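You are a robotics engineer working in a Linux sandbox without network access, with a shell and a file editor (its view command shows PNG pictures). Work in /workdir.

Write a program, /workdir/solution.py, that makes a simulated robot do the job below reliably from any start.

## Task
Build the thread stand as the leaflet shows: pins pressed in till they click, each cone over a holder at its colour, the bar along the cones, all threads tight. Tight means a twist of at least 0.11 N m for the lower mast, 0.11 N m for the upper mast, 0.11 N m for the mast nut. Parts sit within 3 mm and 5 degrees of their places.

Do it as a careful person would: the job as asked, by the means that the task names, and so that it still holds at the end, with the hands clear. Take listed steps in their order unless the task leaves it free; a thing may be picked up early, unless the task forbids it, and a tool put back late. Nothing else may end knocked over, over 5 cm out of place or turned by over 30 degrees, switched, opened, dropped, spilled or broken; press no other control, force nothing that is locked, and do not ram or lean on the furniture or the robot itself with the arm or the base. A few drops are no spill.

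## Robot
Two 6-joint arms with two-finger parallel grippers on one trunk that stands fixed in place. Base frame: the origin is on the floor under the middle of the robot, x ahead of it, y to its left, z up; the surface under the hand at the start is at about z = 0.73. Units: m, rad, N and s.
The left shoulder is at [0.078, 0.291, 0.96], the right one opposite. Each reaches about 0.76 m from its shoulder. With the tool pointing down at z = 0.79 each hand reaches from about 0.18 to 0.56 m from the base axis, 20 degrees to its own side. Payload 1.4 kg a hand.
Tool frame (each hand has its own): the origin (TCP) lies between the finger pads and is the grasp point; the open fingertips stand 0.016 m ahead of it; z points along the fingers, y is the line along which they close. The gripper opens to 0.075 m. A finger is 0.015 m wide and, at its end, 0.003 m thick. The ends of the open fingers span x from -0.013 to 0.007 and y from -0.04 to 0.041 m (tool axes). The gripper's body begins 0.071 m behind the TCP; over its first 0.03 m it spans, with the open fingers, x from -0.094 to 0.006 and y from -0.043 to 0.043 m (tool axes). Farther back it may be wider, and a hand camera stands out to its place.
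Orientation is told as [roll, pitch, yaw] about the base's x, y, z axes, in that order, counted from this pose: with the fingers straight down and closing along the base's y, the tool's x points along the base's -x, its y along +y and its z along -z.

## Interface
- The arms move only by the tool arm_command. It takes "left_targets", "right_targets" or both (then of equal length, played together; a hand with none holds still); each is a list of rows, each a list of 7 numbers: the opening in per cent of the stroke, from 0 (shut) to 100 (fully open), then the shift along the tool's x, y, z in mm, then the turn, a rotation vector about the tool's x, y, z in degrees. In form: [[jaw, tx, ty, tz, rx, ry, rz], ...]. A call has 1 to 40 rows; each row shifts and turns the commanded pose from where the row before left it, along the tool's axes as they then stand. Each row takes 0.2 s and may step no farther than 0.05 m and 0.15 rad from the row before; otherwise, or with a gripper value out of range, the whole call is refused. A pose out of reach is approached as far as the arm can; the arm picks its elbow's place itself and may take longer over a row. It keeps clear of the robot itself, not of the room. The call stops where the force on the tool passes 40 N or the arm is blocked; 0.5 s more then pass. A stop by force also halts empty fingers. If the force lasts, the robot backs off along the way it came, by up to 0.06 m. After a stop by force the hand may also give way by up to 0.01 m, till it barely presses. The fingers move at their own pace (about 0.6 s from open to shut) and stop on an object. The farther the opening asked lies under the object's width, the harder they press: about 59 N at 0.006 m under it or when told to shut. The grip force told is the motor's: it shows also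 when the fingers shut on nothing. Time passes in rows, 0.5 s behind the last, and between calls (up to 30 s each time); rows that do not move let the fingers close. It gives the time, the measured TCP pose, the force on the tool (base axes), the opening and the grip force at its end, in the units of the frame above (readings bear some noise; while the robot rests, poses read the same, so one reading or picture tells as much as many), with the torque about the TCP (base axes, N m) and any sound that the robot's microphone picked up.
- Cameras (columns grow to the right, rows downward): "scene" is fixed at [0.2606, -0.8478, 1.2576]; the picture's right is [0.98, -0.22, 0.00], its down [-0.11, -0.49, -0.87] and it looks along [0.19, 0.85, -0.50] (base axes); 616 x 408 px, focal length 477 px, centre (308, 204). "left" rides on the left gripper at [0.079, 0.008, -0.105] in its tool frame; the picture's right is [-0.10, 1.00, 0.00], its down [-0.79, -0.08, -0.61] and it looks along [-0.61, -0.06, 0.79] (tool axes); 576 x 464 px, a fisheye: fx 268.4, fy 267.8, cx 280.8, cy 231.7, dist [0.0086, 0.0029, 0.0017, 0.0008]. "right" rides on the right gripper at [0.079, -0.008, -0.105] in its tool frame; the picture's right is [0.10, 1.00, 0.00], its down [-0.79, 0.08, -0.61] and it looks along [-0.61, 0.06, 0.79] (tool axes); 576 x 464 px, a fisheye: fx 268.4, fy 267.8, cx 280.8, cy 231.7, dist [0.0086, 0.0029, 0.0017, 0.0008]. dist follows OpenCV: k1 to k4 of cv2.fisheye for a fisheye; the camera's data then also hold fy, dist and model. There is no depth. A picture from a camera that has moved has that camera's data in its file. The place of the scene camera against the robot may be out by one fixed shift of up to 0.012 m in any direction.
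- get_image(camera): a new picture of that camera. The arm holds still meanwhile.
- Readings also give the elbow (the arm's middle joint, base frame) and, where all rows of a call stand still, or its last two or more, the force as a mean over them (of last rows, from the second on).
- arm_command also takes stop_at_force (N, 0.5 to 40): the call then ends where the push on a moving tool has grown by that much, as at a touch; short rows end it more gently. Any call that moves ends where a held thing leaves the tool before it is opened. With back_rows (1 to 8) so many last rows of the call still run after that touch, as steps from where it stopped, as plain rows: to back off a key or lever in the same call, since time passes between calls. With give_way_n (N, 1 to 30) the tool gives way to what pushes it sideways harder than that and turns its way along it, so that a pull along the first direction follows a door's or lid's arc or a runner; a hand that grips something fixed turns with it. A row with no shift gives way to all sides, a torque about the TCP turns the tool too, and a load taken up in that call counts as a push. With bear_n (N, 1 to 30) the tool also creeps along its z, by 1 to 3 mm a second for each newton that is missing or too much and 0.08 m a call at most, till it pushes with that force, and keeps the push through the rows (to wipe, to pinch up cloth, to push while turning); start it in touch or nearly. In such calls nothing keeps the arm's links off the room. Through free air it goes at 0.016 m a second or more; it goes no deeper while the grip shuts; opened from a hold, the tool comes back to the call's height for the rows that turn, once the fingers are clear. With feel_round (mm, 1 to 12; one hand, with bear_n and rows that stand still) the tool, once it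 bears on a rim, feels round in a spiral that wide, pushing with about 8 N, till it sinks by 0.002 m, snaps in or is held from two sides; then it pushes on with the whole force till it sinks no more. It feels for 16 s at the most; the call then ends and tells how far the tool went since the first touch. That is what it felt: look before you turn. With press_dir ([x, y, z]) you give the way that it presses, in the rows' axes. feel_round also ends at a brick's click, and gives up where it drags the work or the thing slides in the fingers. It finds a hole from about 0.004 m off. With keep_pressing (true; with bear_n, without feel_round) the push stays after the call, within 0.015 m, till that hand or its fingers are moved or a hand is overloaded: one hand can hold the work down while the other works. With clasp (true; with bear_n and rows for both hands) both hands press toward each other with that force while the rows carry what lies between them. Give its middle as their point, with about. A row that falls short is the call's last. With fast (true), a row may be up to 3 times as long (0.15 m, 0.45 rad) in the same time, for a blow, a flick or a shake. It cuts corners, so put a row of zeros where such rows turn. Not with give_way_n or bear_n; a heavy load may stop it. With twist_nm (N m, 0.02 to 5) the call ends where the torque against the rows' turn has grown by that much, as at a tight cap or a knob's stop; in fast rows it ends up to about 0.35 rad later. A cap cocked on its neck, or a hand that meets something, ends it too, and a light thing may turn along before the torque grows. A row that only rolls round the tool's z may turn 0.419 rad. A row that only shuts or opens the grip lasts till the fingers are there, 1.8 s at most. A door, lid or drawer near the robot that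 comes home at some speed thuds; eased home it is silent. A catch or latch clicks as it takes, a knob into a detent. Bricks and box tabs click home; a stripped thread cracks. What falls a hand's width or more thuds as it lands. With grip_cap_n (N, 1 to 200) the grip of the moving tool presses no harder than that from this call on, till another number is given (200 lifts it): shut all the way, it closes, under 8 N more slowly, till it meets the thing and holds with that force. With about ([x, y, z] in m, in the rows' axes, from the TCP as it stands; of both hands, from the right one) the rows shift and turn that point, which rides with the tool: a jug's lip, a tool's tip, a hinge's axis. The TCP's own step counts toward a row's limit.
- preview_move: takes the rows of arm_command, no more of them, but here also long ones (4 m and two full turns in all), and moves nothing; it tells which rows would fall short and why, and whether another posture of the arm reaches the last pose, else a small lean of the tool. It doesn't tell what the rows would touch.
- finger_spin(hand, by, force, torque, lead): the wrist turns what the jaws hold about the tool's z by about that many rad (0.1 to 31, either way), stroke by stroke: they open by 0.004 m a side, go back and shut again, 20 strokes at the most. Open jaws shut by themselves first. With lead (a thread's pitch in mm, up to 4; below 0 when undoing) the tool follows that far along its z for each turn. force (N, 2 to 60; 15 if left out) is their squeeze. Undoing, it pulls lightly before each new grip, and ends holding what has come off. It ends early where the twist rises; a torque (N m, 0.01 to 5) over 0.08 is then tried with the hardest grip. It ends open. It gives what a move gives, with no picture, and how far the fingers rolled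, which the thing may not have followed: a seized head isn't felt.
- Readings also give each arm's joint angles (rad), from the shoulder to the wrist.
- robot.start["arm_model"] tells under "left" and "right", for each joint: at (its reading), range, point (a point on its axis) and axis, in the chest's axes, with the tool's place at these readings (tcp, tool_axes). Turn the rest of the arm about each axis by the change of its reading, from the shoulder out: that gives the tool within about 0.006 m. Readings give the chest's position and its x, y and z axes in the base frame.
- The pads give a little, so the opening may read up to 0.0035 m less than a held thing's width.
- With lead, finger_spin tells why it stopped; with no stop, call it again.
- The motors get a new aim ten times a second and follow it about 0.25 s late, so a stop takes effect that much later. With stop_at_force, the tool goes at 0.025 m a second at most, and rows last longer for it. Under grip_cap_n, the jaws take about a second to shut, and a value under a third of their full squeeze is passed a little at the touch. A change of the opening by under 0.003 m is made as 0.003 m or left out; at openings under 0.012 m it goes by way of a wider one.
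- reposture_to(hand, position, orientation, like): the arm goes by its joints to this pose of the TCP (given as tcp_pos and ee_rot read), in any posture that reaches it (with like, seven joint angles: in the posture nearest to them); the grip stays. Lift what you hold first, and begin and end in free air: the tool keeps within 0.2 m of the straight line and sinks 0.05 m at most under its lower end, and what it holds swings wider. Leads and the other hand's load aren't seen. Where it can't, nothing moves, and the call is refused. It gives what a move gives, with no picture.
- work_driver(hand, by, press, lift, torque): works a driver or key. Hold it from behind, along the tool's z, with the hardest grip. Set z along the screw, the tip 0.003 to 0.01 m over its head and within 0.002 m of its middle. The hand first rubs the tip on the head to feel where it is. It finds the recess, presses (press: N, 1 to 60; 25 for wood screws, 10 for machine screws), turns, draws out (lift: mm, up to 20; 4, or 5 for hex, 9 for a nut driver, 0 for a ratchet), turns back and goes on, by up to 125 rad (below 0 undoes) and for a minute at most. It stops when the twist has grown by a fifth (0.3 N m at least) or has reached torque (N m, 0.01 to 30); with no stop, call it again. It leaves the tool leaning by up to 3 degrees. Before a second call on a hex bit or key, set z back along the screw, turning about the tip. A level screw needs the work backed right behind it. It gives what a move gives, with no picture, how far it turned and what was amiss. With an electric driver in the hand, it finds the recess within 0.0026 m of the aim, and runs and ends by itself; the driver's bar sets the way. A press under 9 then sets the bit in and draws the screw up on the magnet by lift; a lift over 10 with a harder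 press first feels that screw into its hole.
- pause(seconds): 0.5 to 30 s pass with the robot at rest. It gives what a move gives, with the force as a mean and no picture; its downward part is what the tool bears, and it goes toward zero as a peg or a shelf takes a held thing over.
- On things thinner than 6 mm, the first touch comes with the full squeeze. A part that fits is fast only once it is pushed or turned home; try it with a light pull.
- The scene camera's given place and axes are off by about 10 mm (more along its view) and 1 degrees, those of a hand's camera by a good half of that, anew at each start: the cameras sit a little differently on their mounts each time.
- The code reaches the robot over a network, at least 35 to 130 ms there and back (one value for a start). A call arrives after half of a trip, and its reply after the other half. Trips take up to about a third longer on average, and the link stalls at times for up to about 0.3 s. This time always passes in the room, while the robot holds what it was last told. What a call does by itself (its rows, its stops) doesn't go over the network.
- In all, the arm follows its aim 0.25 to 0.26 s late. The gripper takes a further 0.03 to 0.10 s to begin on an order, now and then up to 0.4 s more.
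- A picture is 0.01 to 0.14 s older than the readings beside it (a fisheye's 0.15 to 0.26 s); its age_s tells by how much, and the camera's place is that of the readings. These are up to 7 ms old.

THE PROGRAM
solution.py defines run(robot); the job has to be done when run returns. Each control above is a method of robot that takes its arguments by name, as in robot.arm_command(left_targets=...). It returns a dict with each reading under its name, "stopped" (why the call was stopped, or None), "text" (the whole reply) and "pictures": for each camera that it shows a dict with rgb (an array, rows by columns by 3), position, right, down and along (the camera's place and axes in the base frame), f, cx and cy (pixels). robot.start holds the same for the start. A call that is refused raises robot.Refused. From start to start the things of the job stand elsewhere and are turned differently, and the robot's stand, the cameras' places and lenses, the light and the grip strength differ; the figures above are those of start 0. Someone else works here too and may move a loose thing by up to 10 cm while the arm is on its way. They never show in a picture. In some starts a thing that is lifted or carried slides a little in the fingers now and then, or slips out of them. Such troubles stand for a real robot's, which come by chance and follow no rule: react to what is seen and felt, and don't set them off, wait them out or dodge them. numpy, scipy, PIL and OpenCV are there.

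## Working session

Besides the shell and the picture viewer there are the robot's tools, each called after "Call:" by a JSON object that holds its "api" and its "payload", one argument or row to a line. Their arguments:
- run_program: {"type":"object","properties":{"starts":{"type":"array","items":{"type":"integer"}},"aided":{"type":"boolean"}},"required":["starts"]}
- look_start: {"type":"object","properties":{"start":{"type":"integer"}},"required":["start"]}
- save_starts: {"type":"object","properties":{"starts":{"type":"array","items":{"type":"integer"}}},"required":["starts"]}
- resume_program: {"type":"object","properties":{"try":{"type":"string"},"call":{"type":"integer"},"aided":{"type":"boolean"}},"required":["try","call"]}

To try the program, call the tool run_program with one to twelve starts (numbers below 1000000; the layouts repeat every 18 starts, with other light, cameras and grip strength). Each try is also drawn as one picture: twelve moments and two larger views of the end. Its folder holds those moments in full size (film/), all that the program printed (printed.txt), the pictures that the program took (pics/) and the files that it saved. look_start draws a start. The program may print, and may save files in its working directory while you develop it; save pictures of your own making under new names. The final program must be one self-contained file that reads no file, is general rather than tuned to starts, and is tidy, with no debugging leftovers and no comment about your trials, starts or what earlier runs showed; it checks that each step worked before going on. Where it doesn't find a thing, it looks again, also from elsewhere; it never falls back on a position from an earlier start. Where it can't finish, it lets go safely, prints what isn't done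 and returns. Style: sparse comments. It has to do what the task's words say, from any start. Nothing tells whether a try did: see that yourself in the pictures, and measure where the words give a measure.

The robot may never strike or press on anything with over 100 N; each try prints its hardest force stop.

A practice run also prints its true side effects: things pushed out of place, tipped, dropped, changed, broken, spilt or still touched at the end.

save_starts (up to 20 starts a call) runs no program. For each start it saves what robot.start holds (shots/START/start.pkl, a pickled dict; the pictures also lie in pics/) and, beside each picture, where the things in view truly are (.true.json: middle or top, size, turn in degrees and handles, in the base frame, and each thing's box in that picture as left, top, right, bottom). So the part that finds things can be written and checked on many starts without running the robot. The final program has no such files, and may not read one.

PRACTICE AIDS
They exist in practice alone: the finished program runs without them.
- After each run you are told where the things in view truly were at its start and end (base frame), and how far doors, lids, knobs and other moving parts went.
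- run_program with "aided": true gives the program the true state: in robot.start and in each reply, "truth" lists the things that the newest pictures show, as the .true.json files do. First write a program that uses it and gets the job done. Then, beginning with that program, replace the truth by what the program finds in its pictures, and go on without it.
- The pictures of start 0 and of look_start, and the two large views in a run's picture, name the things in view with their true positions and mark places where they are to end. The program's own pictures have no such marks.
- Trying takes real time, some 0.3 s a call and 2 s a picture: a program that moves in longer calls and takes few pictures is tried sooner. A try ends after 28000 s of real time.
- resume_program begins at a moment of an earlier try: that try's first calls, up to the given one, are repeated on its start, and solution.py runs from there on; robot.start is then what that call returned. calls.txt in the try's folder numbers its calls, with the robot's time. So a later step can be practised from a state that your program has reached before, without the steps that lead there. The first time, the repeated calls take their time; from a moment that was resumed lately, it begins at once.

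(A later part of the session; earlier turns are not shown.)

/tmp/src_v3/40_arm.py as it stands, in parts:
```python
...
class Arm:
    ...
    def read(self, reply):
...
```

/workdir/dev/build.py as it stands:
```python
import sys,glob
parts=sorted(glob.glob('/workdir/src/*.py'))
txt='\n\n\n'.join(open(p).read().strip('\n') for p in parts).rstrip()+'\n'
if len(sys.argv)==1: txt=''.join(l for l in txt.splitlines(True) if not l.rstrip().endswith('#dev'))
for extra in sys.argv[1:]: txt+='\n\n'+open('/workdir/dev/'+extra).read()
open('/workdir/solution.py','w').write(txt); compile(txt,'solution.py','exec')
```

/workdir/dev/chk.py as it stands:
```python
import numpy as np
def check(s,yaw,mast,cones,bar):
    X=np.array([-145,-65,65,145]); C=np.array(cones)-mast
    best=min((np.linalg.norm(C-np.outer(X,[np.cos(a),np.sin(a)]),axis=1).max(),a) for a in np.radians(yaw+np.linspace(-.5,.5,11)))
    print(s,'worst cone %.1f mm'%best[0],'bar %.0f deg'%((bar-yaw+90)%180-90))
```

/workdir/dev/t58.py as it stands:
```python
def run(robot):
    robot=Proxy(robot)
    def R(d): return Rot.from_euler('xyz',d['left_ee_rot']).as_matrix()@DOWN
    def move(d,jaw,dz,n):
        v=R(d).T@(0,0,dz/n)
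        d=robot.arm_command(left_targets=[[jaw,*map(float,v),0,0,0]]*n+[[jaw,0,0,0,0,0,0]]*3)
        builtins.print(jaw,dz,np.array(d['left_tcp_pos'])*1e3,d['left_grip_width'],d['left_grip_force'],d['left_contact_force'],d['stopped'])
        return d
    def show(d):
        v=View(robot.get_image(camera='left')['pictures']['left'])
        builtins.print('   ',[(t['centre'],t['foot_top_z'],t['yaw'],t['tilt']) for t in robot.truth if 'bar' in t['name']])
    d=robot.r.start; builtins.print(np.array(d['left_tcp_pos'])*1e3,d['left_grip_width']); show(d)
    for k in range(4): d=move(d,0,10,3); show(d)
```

Call:
{"api": "resume_program", "payload": {
  "try": "058_start229",
  "call": 85,
  "aided": true
}}

```text
start 229: the program ran to its end; ended at 165 s after 9 calls; force stops 0; side effects: none; picture: runs/059_start229/film.png
truly, at the start (base frame, m): cone stand base middle [0.531, -0.088, 0.749], turned -93.0 degrees; cone holder middle [0.334, 0.346, 0.748], turned 78.0 degrees; brown thread cone middle [0.61, -0.383, 0.785], turned 88.0 degrees; cone holder middle [0.334, 0.22, 0.748], turned -81.0 degrees; blue thread cone middle [0.371, -0.382, 0.785], turned 87.0 degrees; cone holder middle [0.323, 0.086, 0.748], turned -41.0 degrees; black thread cone middle [0.485, -0.386, 0.785], turned -76.0 degrees; cone holder middle [0.333, -0.004, 0.748], turned 147.0 degrees; red thread cone middle [0.456, -0.562, 0.785], turned -8.0 degrees; thread guide bar middle [0.413, -0.153, 0.736], turned -98.0 degrees; spool pin middle [0.435, 0.284, 0.776], turned 12.0 degrees; spool pin middle [0.444, 0.241, 0.776], turned 12.0 degrees; spool pin middle [0.453, 0.198, 0.776], turned 12.0 degrees; spool pin middle [0.462, 0.155, 0.776], turned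 12.0 degrees; lower mast middle [0.635, 0.267, 0.807], turned 2.0 degrees; upper mast middle [0.638, 0.207, 0.804], turned 2.0 degrees
truly, at the end (base frame, m): cone stand base middle [0.531, -0.088, 0.749], turned -93.0 degrees; cone holder middle [0.334, 0.346, 0.748], turned 78.0 degrees; brown thread cone middle [0.61, -0.383, 0.785], turned 88.0 degrees; cone holder middle [0.334, 0.22, 0.748], turned -81.0 degrees; blue thread cone middle [0.371, -0.382, 0.785], turned 87.0 degrees; cone holder middle [0.323, 0.086, 0.748], turned -41.0 degrees; black thread cone middle [0.485, -0.386, 0.785], turned -76.0 degrees; cone holder middle [0.333, -0.004, 0.748], turned 147.0 degrees; red thread cone middle [0.456, -0.562, 0.785], turned -8.0 degrees; thread guide bar middle [0.408, -0.146, 0.736], turned -98.0 degrees; spool pin middle [0.435, 0.284, 0.776], turned 12.0 degrees; spool pin middle [0.444, 0.241, 0.776], turned 12.0 degrees; spool pin middle [0.453, 0.198, 0.776], turned 12.0 degrees; spool pin middle [0.462, 0.155, 0.776], turned 12.0 degrees; lower mast middle [0.635, 0.267, 0.807], turned 2.0 degrees; upper mast middle [0.638, 0.207, 0.804], turned 2.0 degrees
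[ 415.6 -117.2  757.1] 0.0168
    [([0.414, -0.153, 0.736], [0.73, 0.742], -98.0, 0)]
0 10 [ 415.4 -117.1  757.8] 0.0168 54.9 [1.3, -0.5, -2.3] None
    [([0.413, -0.152, 0.736], [0.73, 0.742], -98.0, 0)]
0 10 [ 411.3 -112.9  762.1] 0.0168 55.3 [1.0, -1.0, -2.9] None
    [([0.408, -0.148, 0.74], [0.731, 0.748], -98.0, 2)]
0 10 [ 411.  -112.8  771.8] 0.0168 55.4 [0.3, -0.2, -2.7] None
    [([0.408, -0.148, 0.749], [0.74, 0.758], -98.0, 2)]
0 10 [ 412.2 -113.8  786.1] 0.0 42.4 [0.9, -0.9, -2.7] stopped in row 5 (left hand): the held thing left the tool; the commanded pose is now the measured one
    [([0.408, -0.146, 0.736], [0.73, 0.742], -98.0, 0)]
```

```bash
cd /workdir && python3 - <<'EOF'
s=open('dev/t58.py').read()
s=s.replace("    for k in range(4): d=move(d,0,10,3); show(d)\n","""    d=move(d,56,0,1); d=move(d,56,-3,2); d=move(d,0,0,1); show(d)
    for k in range(3): d=move(d,0,10,3)
    show(d); robot.pause(seconds=15); show(d)
    for k in range(3): d=move(d,0,10,3); show(d)
""")
open('dev/t58.py','w').write(s)
EOF
python3 dev/build.py aid.py t58.py
```

```text
(no output)
```

Call:
{"api": "resume_program", "payload": {
  "try": "058_start229",
  "call": 85,
  "aided": true
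}}

```text
start 229: the program ran to its end; ended at 191 s after 17 calls; force stops 0; side effects: cone bar is still touched; picture: runs/060_start229/film.png
truly, at the start (base frame, m): cone stand base middle [0.531, -0.088, 0.749], turned -93.0 degrees; cone holder middle [0.334, 0.346, 0.748], turned 78.0 degrees; brown thread cone middle [0.61, -0.383, 0.785], turned 88.0 degrees; cone holder middle [0.334, 0.22, 0.748], turned -81.0 degrees; blue thread cone middle [0.371, -0.382, 0.785], turned 87.0 degrees; cone holder middle [0.323, 0.086, 0.748], turned -41.0 degrees; black thread cone middle [0.485, -0.386, 0.785], turned -76.0 degrees; cone holder middle [0.333, -0.004, 0.748], turned 147.0 degrees; red thread cone middle [0.456, -0.562, 0.785], turned -8.0 degrees; thread guide bar middle [0.413, -0.153, 0.736], turned -98.0 degrees; spool pin middle [0.435, 0.284, 0.776], turned 12.0 degrees; spool pin middle [0.444, 0.241, 0.776], turned 12.0 degrees; spool pin middle [0.453, 0.198, 0.776], turned 12.0 degrees; spool pin middle [0.462, 0.155, 0.776], turned 12.0 degrees; lower mast middle [0.635, 0.267, 0.807], turned 2.0 degrees; upper mast middle [0.638, 0.207, 0.804], turned 2.0 degrees
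truly, at the end (base frame, m): cone stand base middle [0.531, -0.088, 0.749], turned -93.0 degrees; cone holder middle [0.334, 0.346, 0.748], turned 78.0 degrees; brown thread cone middle [0.61, -0.383, 0.785], turned 88.0 degrees; cone holder middle [0.334, 0.22, 0.748], turned -81.0 degrees; blue thread cone middle [0.371, -0.382, 0.785], turned 87.0 degrees; cone holder middle [0.323, 0.086, 0.748], turned -41.0 degrees; black thread cone middle [0.485, -0.386, 0.785], turned -76.0 degrees; cone holder middle [0.333, -0.004, 0.748], turned 147.0 degrees; red thread cone middle [0.456, -0.562, 0.785], turned -8.0 degrees; thread guide bar middle [0.406, -0.147, 0.775], turned -98.0 degrees; spool pin middle [0.435, 0.284, 0.776], turned 12.0 degrees; spool pin middle [0.444, 0.241, 0.776], turned 12.0 degrees; spool pin middle [0.453, 0.198, 0.776], turned 12.0 degrees; spool pin middle [0.462, 0.155, 0.776], turned 12.0 degrees; lower mast middle [0.635, 0.267, 0.807], turned 2.0 degrees; upper mast middle [0.638, 0.207, 0.804], turned 2.0 degrees
[ 415.6 -117.2  757.1] 0.0168
    [([0.414, -0.153, 0.736], [0.73, 0.742], -98.0, 0)]
56 0 [ 415.8 -117.   757.1] 0.0417 0.1 [-1.2, -0.6, 0.2] None
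56 -3 [ 415.7 -117.   756.9] 0.0417 0.0 [-0.6, 1.1, 0.1] None
0 0 [ 415.8 -117.   756.9] 0.0168 54.8 [-0.2, 0.9, 1.5] None
    [([0.414, -0.153, 0.736], [0.73, 0.742], -98.0, 0)]
0 10 [ 415.9 -116.9  757.5] 0.0168 55.3 [2.0, -1.9, -2.1] None
0 10 [ 411.8 -113.6  760.6] 0.0168 55.1 [0.5, -0.3, -2.7] None
0 10 [ 410.2 -112.   767.9] 0.0168 54.8 [0.8, -0.6, -3.0] None
    [([0.407, -0.147, 0.745], [0.736, 0.755], -98.0, 2)]
    [([0.408, -0.148, 0.747], [0.738, 0.756], -98.0, 2)]
0 10 [ 409.3 -111.8  776.6] 0.0168 54.6 [0.3, -0.2, -3.2] None
    [([0.407, -0.147, 0.754], [0.744, 0.764], -98.0, 2)]
0 10 [ 409.1 -111.7  787.2] 0.0168 55.0 [0.8, -0.6, -3.6] None
    [([0.406, -0.147, 0.765], [0.755, 0.774], -98.0, 2)]
0 10 [ 408.7 -111.3  797.7] 0.0168 54.5 [-0.5, 1.3, -2.5] None
    [([0.406, -0.147, 0.775], [0.765, 0.785], -98.0, 2)]
```

```bash
cd /workdir && python3 dev/build.py && md5sum solution.py /tmp/final_v4.py
```

```text
3dc00cf26b44c0b089c27a760a0e272e  solution.py
3dc00cf26b44c0b089c27a760a0e272e  /tmp/final_v4.py
```

Call:
{"api": "run_program", "payload": {
  "starts": [234,235,236,237,274,239,240,241,242]
}}

```text
start 234: the program ran to its end; ended at 1656 s after 793 calls; force stops 0; side effects: none; picture: runs/061_start234/film.png
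truly, at the start (base frame, m): cone stand base middle [0.63, -0.038, 0.749], turned 85.0 degrees; cone holder middle [0.468, 0.385, 0.748], turned 102.0 degrees; brown thread cone middle [0.496, -0.423, 0.785], turned -168.0 degrees; cone holder middle [0.334, 0.197, 0.748], turned -62.0 degrees; blue thread cone middle [0.327, -0.35, 0.785], turned 153.0 degrees; cone holder middle [0.296, 0.125, 0.748], turned -77.0 degrees; black thread cone middle [0.56, -0.321, 0.785], turned -21.0 degrees; cone holder middle [0.342, -0.003, 0.748], turned -175.0 degrees; red thread cone middle [0.393, -0.447, 0.785], turned 16.0 degrees; thread guide bar middle [0.432, -0.061, 0.736], turned -84.0 degrees; spool pin middle [0.47, 0.312, 0.776], turned -14.0 degrees; spool pin middle [0.46, 0.269, 0.776], turned -14.0 degrees; spool pin middle [0.449, 0.227, 0.776], turned -14.0 degrees; spool pin middle [0.439, 0.184, 0.776], turned -14.0 degrees; lower mast middle [0.551, 0.269, 0.807], turned 25.0 degrees; upper mast middle [0.576, 0.215, 0.804], turned 25.0 degrees
truly, at the end (base frame, m): cone stand base middle [0.441, -0.072, 0.749], turned 89.0 degrees; brown thread cone middle [0.431, -0.217, 0.804], turned -110.0 degrees; blue thread cone middle [0.433, -0.138, 0.804], turned -90.0 degrees; black thread cone middle [0.436, -0.008, 0.804], turned 34.0 degrees; red thread cone middle [0.437, 0.073, 0.804], turned 84.0 degrees; thread guide bar middle [0.434, -0.071, 0.963], turned -92.0 degrees; lower mast middle [0.435, -0.071, 0.818], turned -12.0 degrees; upper mast middle [0.435, -0.071, 0.925], turned -7.0 degrees; mast nut middle [0.435, -0.071, 0.98], turned -169.0 degrees; pin block middle [0.45, 0.242, 0.744], turned -103.0 degrees; peg board middle [0.556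, 0.244, 0.744], turned -65.0 degrees
Trouble: the cone holder has been moved.
Trouble: the blue thread cone slipped out of the fingers.
The thread stand is built.

start 235: the program ran to its end; ended at 1537 s after 744 calls; force stops 0; side effects: none; picture: runs/061_start235/film.png
truly, at the start (base frame, m): cone stand base middle [0.573, -0.108, 0.749], turned -111.0 degrees; cone holder middle [0.427, 0.403, 0.748], turned -145.0 degrees; brown thread cone middle [0.496, -0.491, 0.785], turned 34.0 degrees; cone holder middle [0.352, 0.305, 0.748], turned 179.0 degrees; blue thread cone middle [0.336, -0.23, 0.785], turned -135.0 degrees; cone holder middle [0.386, 0.181, 0.748], turned -84.0 degrees; black thread cone middle [0.43, -0.385, 0.785], turned 168.0 degrees; cone holder middle [0.366, 0.099, 0.748], turned 7.0 degrees; red thread cone middle [0.331, -0.43, 0.785], turned -6.0 degrees; thread guide bar middle [0.415, -0.163, 0.736], turned -87.0 degrees; spool pin middle [0.465, 0.307, 0.776], turned -5.0 degrees; spool pin middle [0.461, 0.263, 0.776], turned -5.0 degrees; spool pin middle [0.457, 0.219, 0.776], turned -5.0 degrees; spool pin middle [0.453, 0.175, 0.776], turned -5.0 degrees; lower mast middle [0.667, 0.216, 0.807], turned 14.0 degrees; upper mast middle [0.681, 0.157, 0.804], turned 14.0 degrees
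truly, at the end (base frame, m): cone stand base middle [0.437, -0.071, 0.749], turned -115.0 degrees; brown thread cone middle [0.506, 0.057, 0.804], turned 95.0 degrees; blue thread cone middle [0.47, -0.017, 0.804], turned -180.0 degrees; black thread cone middle [0.414, -0.133, 0.804], turned -139.0 degrees; red thread cone middle [0.382, -0.206, 0.804], turned 36.0 degrees; thread guide bar middle [0.443, -0.074, 0.963], turned -114.0 degrees; lower mast middle [0.443, -0.074, 0.818], turned -20.0 degrees; upper mast middle [0.443, -0.074, 0.925], turned -13.0 degrees; mast nut middle [0.443, -0.074, 0.98], turned -129.0 degrees; pin block middle [0.456, 0.242, 0.744], turned -95.0 degrees
The thread stand is built.

start 236: the program ran to its end; ended at 1576 s after 752 calls; force stops 0; side effects: none; picture: runs/061_start236/film.png
truly, at the start (base frame, m): cone stand base middle [0.583, -0.115, 0.749], turned 97.0 degrees; cone holder middle [0.364, 0.329, 0.748], turned 73.0 degrees; brown thread cone middle [0.568, -0.435, 0.785], turned -45.0 degrees; cone holder middle [0.382, 0.165, 0.748], turned -92.0 degrees; blue thread cone middle [0.336, -0.373, 0.785], turned 105.0 degrees; cone holder middle [0.405, 0.091, 0.748], turned -89.0 degrees; black thread cone middle [0.428, -0.357, 0.785], turned -80.0 degrees; cone holder middle [0.309, 0.08, 0.748], turned 174.0 degrees; red thread cone middle [0.43, -0.547, 0.785], turned 55.0 degrees; thread guide bar middle [0.44, -0.135, 0.736], turned -87.0 degrees; spool pin middle [0.452, 0.296, 0.776], turned 8.0 degrees; spool pin middle [0.458, 0.252, 0.776], turned 8.0 degrees; spool pin middle [0.464, 0.208, 0.776], turned 8.0 degrees; spool pin middle [0.47, 0.165, 0.776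], turned 8.0 degrees; lower mast middle [0.622, 0.238, 0.807], turned 1.0 degrees; upper mast middle [0.623, 0.178, 0.804], turned 1.0 degrees
truly, at the end (base frame, m): cone stand base middle [0.434, -0.086, 0.749], turned 95.0 degrees; brown thread cone middle [0.439, -0.23, 0.804], turned 10.0 degrees; blue thread cone middle [0.433, -0.15, 0.804], turned -144.0 degrees; black thread cone middle [0.422, -0.02, 0.804], turned -20.0 degrees; red thread cone middle [0.416, 0.059, 0.804], turned 132.0 degrees; thread guide bar middle [0.427, -0.087, 0.963], turned -87.0 degrees; lower mast middle [0.428, -0.086, 0.818], turned -37.0 degrees; upper mast middle [0.428, -0.086, 0.925], turned -33.0 degrees; mast nut middle [0.428, -0.086, 0.98], turned 118.0 degrees; pin block middle [0.459, 0.228, 0.744], turned -83.0 degrees; peg board middle [0.614, 0.21, 0.744], turned -89.0 degrees
Trouble: the cone holder has been moved.
The thread stand is built.

start 237: the program ran to its end; ended at 1527 s after 769 calls; force stops 0; side effects: none; picture: runs/061_start237/film.png
truly, at the start (base frame, m): cone stand base middle [0.567, -0.02, 0.749], turned -85.0 degrees; cone holder middle [0.399, 0.48, 0.748], turned -141.0 degrees; brown thread cone middle [0.56, -0.33, 0.785], turned 0.0 degrees; cone holder middle [0.334, 0.381, 0.748], turned 118.0 degrees; blue thread cone middle [0.337, -0.26, 0.785], turned 119.0 degrees; cone holder middle [0.325, 0.203, 0.748], turned -94.0 degrees; black thread cone middle [0.482, -0.276, 0.785], turned -84.0 degrees; cone holder middle [0.343, 0.081, 0.748], turned 145.0 degrees; red thread cone middle [0.376, -0.365, 0.785], turned -7.0 degrees; thread guide bar middle [0.432, 0.005, 0.736], turned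 -81.0 degrees; spool pin middle [0.425, 0.353, 0.776], turned -1.0 degrees; spool pin middle [0.424, 0.309, 0.776], turned -1.0 degrees; spool pin middle [0.423, 0.265, 0.776], turned -1.0 degrees; spool pin middle [0.422, 0.221, 0.776], turned -1.0 degrees; lower mast middle [0.565, 0.296, 0.807], turned 5.0 degrees; upper mast middle [0.57, 0.237, 0.804], turned 5.0 degrees
truly, at the end (base frame, m): cone stand base middle [0.435, -0.022, 0.749], turned -75.0 degrees; brown thread cone middle [0.403, 0.119, 0.804], turned 54.0 degrees; blue thread cone middle [0.424, 0.043, 0.804], turned 132.0 degrees; black thread cone middle [0.458, -0.083, 0.804], turned -14.0 degrees; red thread cone middle [0.479, -0.16, 0.804], turned 53.0 degrees; thread guide bar middle [0.441, -0.02, 0.963], turned -73.0 degrees; lower mast middle [0.442, -0.021, 0.818], turned -31.0 degrees; upper mast middle [0.442, -0.021, 0.925], turned -25.0 degrees; mast nut middle [0.442, -0.021, 0.98], turned -108.0 degrees; pin block middle [0.421, 0.287, 0.744], turned -92.0 degrees; peg board middle [0.561, 0.267, 0.744], turned -85.0 degrees
The thread stand is built.

start 274: the program ran to its end; ended at 1711 s after 887 calls; force stops 0; side effects: none; picture: runs/061_start274/film.png
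truly, at the start (base frame, m): cone stand base middle [0.636, -0.1, 0.749], turned 73.0 degrees; cone holder middle [0.472, 0.358, 0.748], turned -87.0 degrees; brown thread cone middle [0.67, -0.438, 0.785], turned 124.0 degrees; cone holder middle [0.396, 0.235, 0.748], turned -87.0 degrees; blue thread cone middle [0.398, -0.308, 0.785], turned 36.0 degrees; cone holder middle [0.394, 0.062, 0.748], turned 10.0 degrees; black thread cone middle [0.54, -0.393, 0.785], turned -98.0 degrees; cone holder middle [0.379, -0.142, 0.748], turned 155.0 degrees; red thread cone middle [0.381, -0.417, 0.785], turned -107.0 degrees; thread guide bar middle [0.482, -0.136, 0.736], turned -85.0 degrees; spool pin middle [0.475, 0.221, 0.776], turned 4.0 degrees; spool pin middle [0.478, 0.177, 0.776], turned 4.0 degrees; spool pin middle [0.481, 0.133, 0.776], turned 4.0 degrees; spool pin middle [0.483, 0.089, 0.776], turned 4.0 degrees; lower mast middle [0.641, 0.284, 0.807], turned 16.0 degrees; upper mast middle [0.658, 0.226, 0.804], turned 16.0 degrees
truly, at the end (base frame, m): cone stand base middle [0.457, -0.154, 0.749], turned 76.0 degrees; brown thread cone middle [0.418, -0.291, 0.804], turned 153.0 degrees; blue thread cone middle [0.436, -0.213, 0.804], turned 80.0 degrees; black thread cone middle [0.467, -0.089, 0.804], turned -44.0 degrees; red thread cone middle [0.485, -0.013, 0.804], turned -53.0 degrees; thread guide bar middle [0.451, -0.153, 0.963], turned -104.0 degrees; lower mast middle [0.451, -0.152, 0.818], turned -31.0 degrees; upper mast middle [0.451, -0.152, 0.925], turned -21.0 degrees; mast nut middle [0.451, -0.152, 0.98], turned 76.0 degrees; pin block middle [0.478, 0.155, 0.744], turned -86.0 degrees; peg board middle [0.64, 0.256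, 0.744], turned -74.0 degrees
The thread stand is built.

start 239: the program ran to its end; ended at 1592 s after 784 calls; force stops 0; side effects: none; picture: runs/061_start239/film.png
truly, at the start (base frame, m): cone stand base middle [0.697, 0.01, 0.749], turned 80.0 degrees; cone holder middle [0.531, 0.475, 0.748], turned 3.0 degrees; brown thread cone middle [0.686, -0.323, 0.785], turned -114.0 degrees; cone holder middle [0.453, 0.385, 0.748], turned -88.0 degrees; blue thread cone middle [0.424, -0.221, 0.785], turned -15.0 degrees; cone holder middle [0.447, 0.247, 0.748], turned -95.0 degrees; black thread cone middle [0.604, -0.275, 0.785], turned -90.0 degrees; cone holder middle [0.411, 0.041, 0.748], turned -84.0 degrees; red thread cone middle [0.527, -0.441, 0.785], turned 166.0 degrees; thread guide bar middle [0.496, -0.087, 0.736], turned -87.0 degrees; spool pin middle [0.534, 0.366, 0.776], turned 2.0 degrees; spool pin middle [0.536, 0.322, 0.776], turned 2.0 degrees; spool pin middle [0.537, 0.278, 0.776], turned 2.0 degrees; spool pin middle [0.539, 0.234, 0.776], turned 2.0 degrees; lower mast middle [0.652, 0.324, 0.807], turned 27.0 degrees; upper mast middle [0.68, 0.271, 0.804], turned 27.0 degrees
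truly, at the end (base frame, m): cone stand base middle [0.496, -0.025, 0.749], turned 81.0 degrees; brown thread cone middle [0.466, -0.167, 0.804], turned -94.0 degrees; blue thread cone middle [0.48, -0.087, 0.804], turned 30.0 degrees; black thread cone middle [0.5, 0.038, 0.804], turned -113.0 degrees; red thread cone middle [0.512, 0.119, 0.804], turned -134.0 degrees; thread guide bar middle [0.489, -0.024, 0.963], turned -98.0 degrees; lower mast middle [0.49, -0.024, 0.818], turned -9.0 degrees; upper mast middle [0.49, -0.024, 0.925], turned -4.0 degrees; mast nut middle [0.49, -0.024, 0.98], turned -128.0 degrees; pin block middle [0.534, 0.297, 0.744], turned -89.0 degrees; peg board middle [0.658, 0.298, 0.744], turned -62.0 degrees
The thread stand is built.

start 240: the program ran to its end; ended at 1581 s after 778 calls; force stops 0; side effects: none; picture: runs/061_start240/film.png
truly, at the start (base frame, m): cone stand base middle [0.572, 0.001, 0.749], turned -99.0 degrees; cone holder middle [0.351, 0.376, 0.748], turned -169.0 degrees; brown thread cone middle [0.537, -0.448, 0.785], turned 166.0 degrees; cone holder middle [0.434, 0.147, 0.748], turned -66.0 degrees; blue thread cone middle [0.383, -0.34, 0.785], turned -71.0 degrees; cone holder middle [0.343, 0.247, 0.748], turned -67.0 degrees; black thread cone middle [0.486, -0.322, 0.785], turned -68.0 degrees; cone holder middle [0.359, 0.007, 0.748], turned -43.0 degrees; red thread cone middle [0.395, -0.483, 0.785], turned 152.0 degrees; thread guide bar middle [0.43, -0.07, 0.736], turned -85.0 degrees; spool pin middle [0.436, 0.359, 0.776], turned 1.0 degrees; spool pin middle [0.436, 0.315, 0.776], turned 1.0 degrees; spool pin middle [0.437, 0.271, 0.776], turned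 1.0 degrees; spool pin middle [0.437, 0.227, 0.776], turned 1.0 degrees; lower mast middle [0.556, 0.307, 0.807], turned 14.0 degrees; upper mast middle [0.571, 0.248, 0.804], turned 14.0 degrees
truly, at the end (base frame, m): cone stand base middle [0.474, -0.02, 0.749], turned -103.0 degrees; brown thread cone middle [0.515, 0.12, 0.804], turned -131.0 degrees; blue thread cone middle [0.494, 0.041, 0.804], turned -50.0 degrees; black thread cone middle [0.465, -0.084, 0.804], turned 9.0 degrees; red thread cone middle [0.445, -0.162, 0.804], turned -161.0 degrees; thread guide bar middle [0.48, -0.021, 0.963], turned -104.0 degrees; lower mast middle [0.48, -0.022, 0.818], turned -23.0 degrees; upper mast middle [0.48, -0.022, 0.925], turned -18.0 degrees; mast nut middle [0.48, -0.022, 0.98], turned -164.0 degrees; pin block middle [0.436, 0.293, 0.744], turned -90.0 degrees; peg board middle [0.561, 0.278, 0.744], turned -77.0 degrees
Trouble: the cone holder has been moved.
The thread stand is built.

start 241: the program ran to its end; ended at 1620 s after 785 calls; force stops 0; side effects: none; picture: runs/061_start241/film.png
truly, at the start (base frame, m): cone stand base middle [0.499, 0.046, 0.749], turned 73.0 degrees; cone holder middle [0.258, 0.542, 0.748], turned 57.0 degrees; brown thread cone middle [0.381, -0.371, 0.785], turned 13.0 degrees; cone holder middle [0.219, 0.373, 0.748], turned 176.0 degrees; blue thread cone middle [0.232, -0.232, 0.785], turned -157.0 degrees; cone holder middle [0.22, 0.246, 0.748], turned 67.0 degrees; black thread cone middle [0.482, -0.239, 0.785], turned -35.0 degrees; cone holder middle [0.244, 0.16, 0.748], turned 22.0 degrees; red thread cone middle [0.219, -0.387, 0.785], turned -118.0 degrees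; thread guide bar middle [0.341, -0.014, 0.736], turned -91.0 degrees; spool pin middle [0.308, 0.412, 0.776], turned -5.0 degrees; spool pin middle [0.304, 0.368, 0.776], turned -5.0 degrees; spool pin middle [0.3, 0.324, 0.776], turned -5.0 degrees; spool pin middle [0.295, 0.281, 0.776], turned -5.0 degrees; lower mast middle [0.437, 0.441, 0.807], turned -32.0 degrees; upper mast middle [0.405, 0.39, 0.804], turned -32.0 degrees
truly, at the end (base frame, m): cone stand base middle [0.483, 0.023, 0.749], turned 73.0 degrees; brown thread cone middle [0.433, -0.114, 0.804], turned 52.0 degrees; blue thread cone middle [0.459, -0.036, 0.804], turned -20.0 degrees; black thread cone middle [0.496, 0.088, 0.804], turned -83.0 degrees; red thread cone middle [0.519, 0.163, 0.804], turned -49.0 degrees; thread guide bar middle [0.477, 0.025, 0.963], turned -105.0 degrees; lower mast middle [0.477, 0.025, 0.818], turned -87.0 degrees; upper mast middle [0.477, 0.025, 0.925], turned -79.0 degrees; mast nut middle [0.477, 0.025, 0.98], turned -114.0 degrees; pin block middle [0.3, 0.343, 0.744], turned -95.0 degrees; peg board middle [0.418, 0.414, 0.744], turned -123.0 degrees; teal coat button middle [0.511, -0.629, 0.742], turned 82.0 degrees
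Trouble: the thread guide bar has been moved.
The thread stand is built.

start 242: the program ran to its end; ended at 1617 s after 777 calls; force stops 0; side effects: none; picture: runs/061_start242/film.png
truly, at the start (base frame, m): cone stand base middle [0.575, -0.048, 0.749], turned -68.0 degrees; cone holder middle [0.317, 0.346, 0.748], turned 26.0 degrees; brown thread cone middle [0.454, -0.452, 0.785], turned 118.0 degrees; cone holder middle [0.332, 0.274, 0.748], turned -77.0 degrees; blue thread cone middle [0.336, -0.221, 0.785], turned -3.0 degrees; cone holder middle [0.337, 0.162, 0.748], turned 8.0 degrees; black thread cone middle [0.516, -0.315, 0.785], turned 175.0 degrees; cone holder middle [0.327, 0.039, 0.748], turned 86.0 degrees; red thread cone middle [0.336, -0.467, 0.785], turned -17.0 degrees; thread guide bar middle [0.418, -0.126, 0.736], turned -92.0 degrees; spool pin middle [0.415, 0.33, 0.776], turned 10.0 degrees; spool pin middle [0.423, 0.286, 0.776], turned 10.0 degrees; spool pin middle [0.43, 0.243, 0.776], turned 10.0 degrees; spool pin middle [0.438, 0.199, 0.776], turned 10.0 degrees; lower mast middle [0.628, 0.285, 0.807], turned -31.0 degrees; upper mast middle [0.597, 0.233, 0.804], turned -31.0 degrees
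truly, at the end (base frame, m): cone stand base middle [0.458, -0.052, 0.749], turned -65.0 degrees; brown thread cone middle [0.404, 0.082, 0.804], turned -171.0 degrees; blue thread cone middle [0.437, 0.008, 0.804], turned 21.0 degrees; black thread cone middle [0.492, -0.109, 0.804], turned -99.0 degrees; red thread cone middle [0.525, -0.182, 0.804], turned -1.0 degrees; thread guide bar middle [0.463, -0.05, 0.963], turned -63.0 degrees; lower mast middle [0.463, -0.049, 0.818], turned -54.0 degrees; upper mast middle [0.463, -0.049, 0.925], turned -66.0 degrees; mast nut middle [0.463, -0.049, 0.98], turned -24.0 degrees; pin block middle [0.424, 0.261, 0.744], turned -81.0 degrees; peg board middle [0.603, 0.258, 0.744], turned -121.0 degrees
Trouble: the cone holder has been moved.
The thread stand is built.
```

```bash
cd /workdir && python3 - <<'EOF'
exec(open('dev/chk.py').read())
check(234,89,(435,-71),[(431,-217),(433,-138),(436,-8),(437,73)],-92)
check(235,-115,(443,-74),[(506,57),(470,-17),(414,-133),(382,-206)],-114)
check(236,95,(428,-86),[(439,-230),(433,-150),(422,-20),(416,59)],-87)
check(237,-75,(442,-21),[(403,119),(424,43),(458,-83),(479,-160)],-73)
check(274,76,(451,-152),[(418,-291),(436,-213),(467,-89),(485,-13)],-104)
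check(239,81,(490,-24),[(466,-167),(480,-87),(500,38),(512,119)],-98)
check(240,-103,(480,-22),[(515,120),(494,41),(465,-84),(445,-162)],-104)
check(241,73,(477,25),[(433,-114),(459,-36),(496,88),(519,163)],-105)
check(242,-65,(463,-49),[(404,82),(437,8),(492,-109),(525,-182)],-63)
import cv2,numpy as np,glob
ims=[]
for s in (234,235,236,237,274,239,240,241,242):
    im=cv2.imread(sorted(glob.glob(f'runs/061_start{s}/film/*.png'))[-1]); im=cv2.resize(im,(480,300)); cv2.putText(im,str(s),(20,20),0,.6,(0,255,255),2); ims.append(im)
cv2.imwrite('v/ends.jpg',np.vstack([np.hstack(ims[k:k+3]) for k in (0,3,6)]))
EOF
md5sum solution.py runs/061_start242/solution.py; grep -n "open(\|#dev\|dev_\|truth" solution.py; grep -n "#" solution.py | grep -v "# ------" | cut -c1-150
```

```text
234 worst cone 2.1 mm bar -1 deg
235 worst cone 1.9 mm bar 1 deg
236 worst cone 1.4 mm bar -2 deg
237 worst cone 1.6 mm bar 2 deg
274 worst cone 2.2 mm bar 0 deg
239 worst cone 2.2 mm bar 1 deg
240 worst cone 1.5 mm bar -1 deg
241 worst cone 1.6 mm bar 2 deg
242 worst cone 2.4 mm bar 2 deg
3dc00cf26b44c0b089c27a760a0e272e  solution.py
3dc00cf26b44c0b089c27a760a0e272e  runs/061_start242/solution.py
38:# A picture that shows too little can also upset a fit or a search.
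183:# An edge sample is a row: point, tangent, and the colour step from the right to the left of the tangent
184:# as a camera sees it (zero where it may be any step).
353:# How a part is held: the grasp's height and its way back from the middle, the opening to come with, the width held.
359:# Where parts go, in the leaflet's order: the foot's place in the base's frame, the height at which the part
360:# meets its mate, and the play there.
370:# What is on the table: name, shape, paint, number.
388:        self.relayed = shape in FAST  # if need be it goes to its seat from hand to hand, not by way of the table
436:# The finger in slices from its tip back: z, front x, back x, thickness.
685:# A paint is a tint against the bare table (lightness, red over blue, green over both, as logarithms) and its scatter.
873:# The robot rounds the steps of a row; given in these units, they add up to a known aim.
881:    # joint offsets, sag under gravity, play of the first two joints, arm's foot, flange, camera
1177:# The work area: a wall may stand to its left, other things to its right, the leaflet leans back from its far end,
1178:# and the table may stop at its near end.
1287:# Where a hand goes for an overview: x, y to its own side, z, heading to its own side, tilt.
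1290:# Where it rests: x, z, tilt.
1984:# The giving hand's pose, how the part is turned about its axis for the taking hand, and that hand's grip.
2469:        if tried < 7 or self.attempt > 1:  # something is in the hand's way, so it will come from elsewhere
2657:                break  # turning the clamped bar anticlockwise would undo the mast
```

View /workdir/v/ends.jpg

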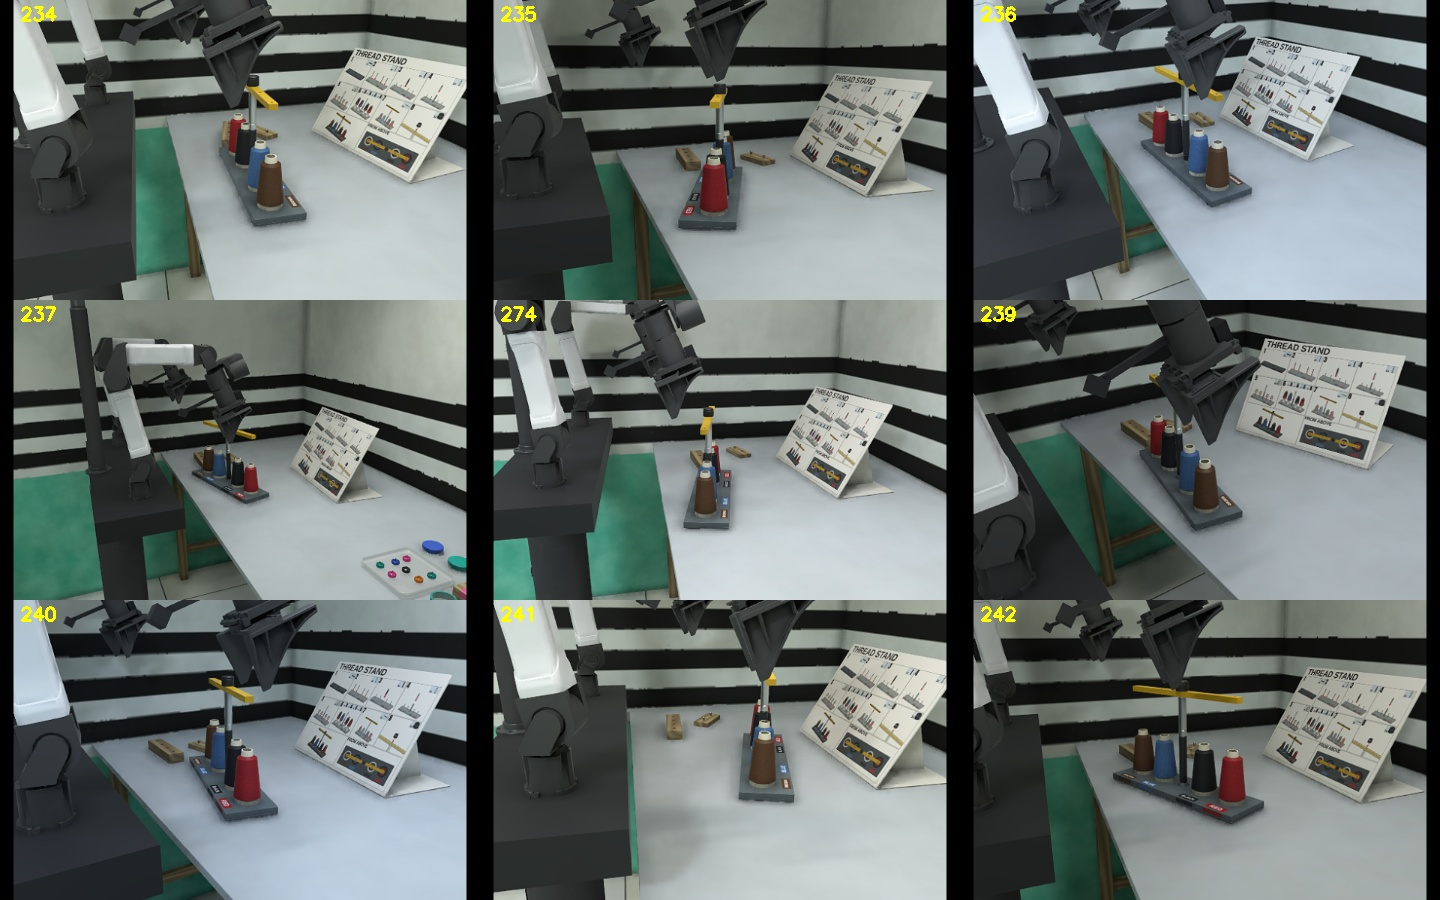

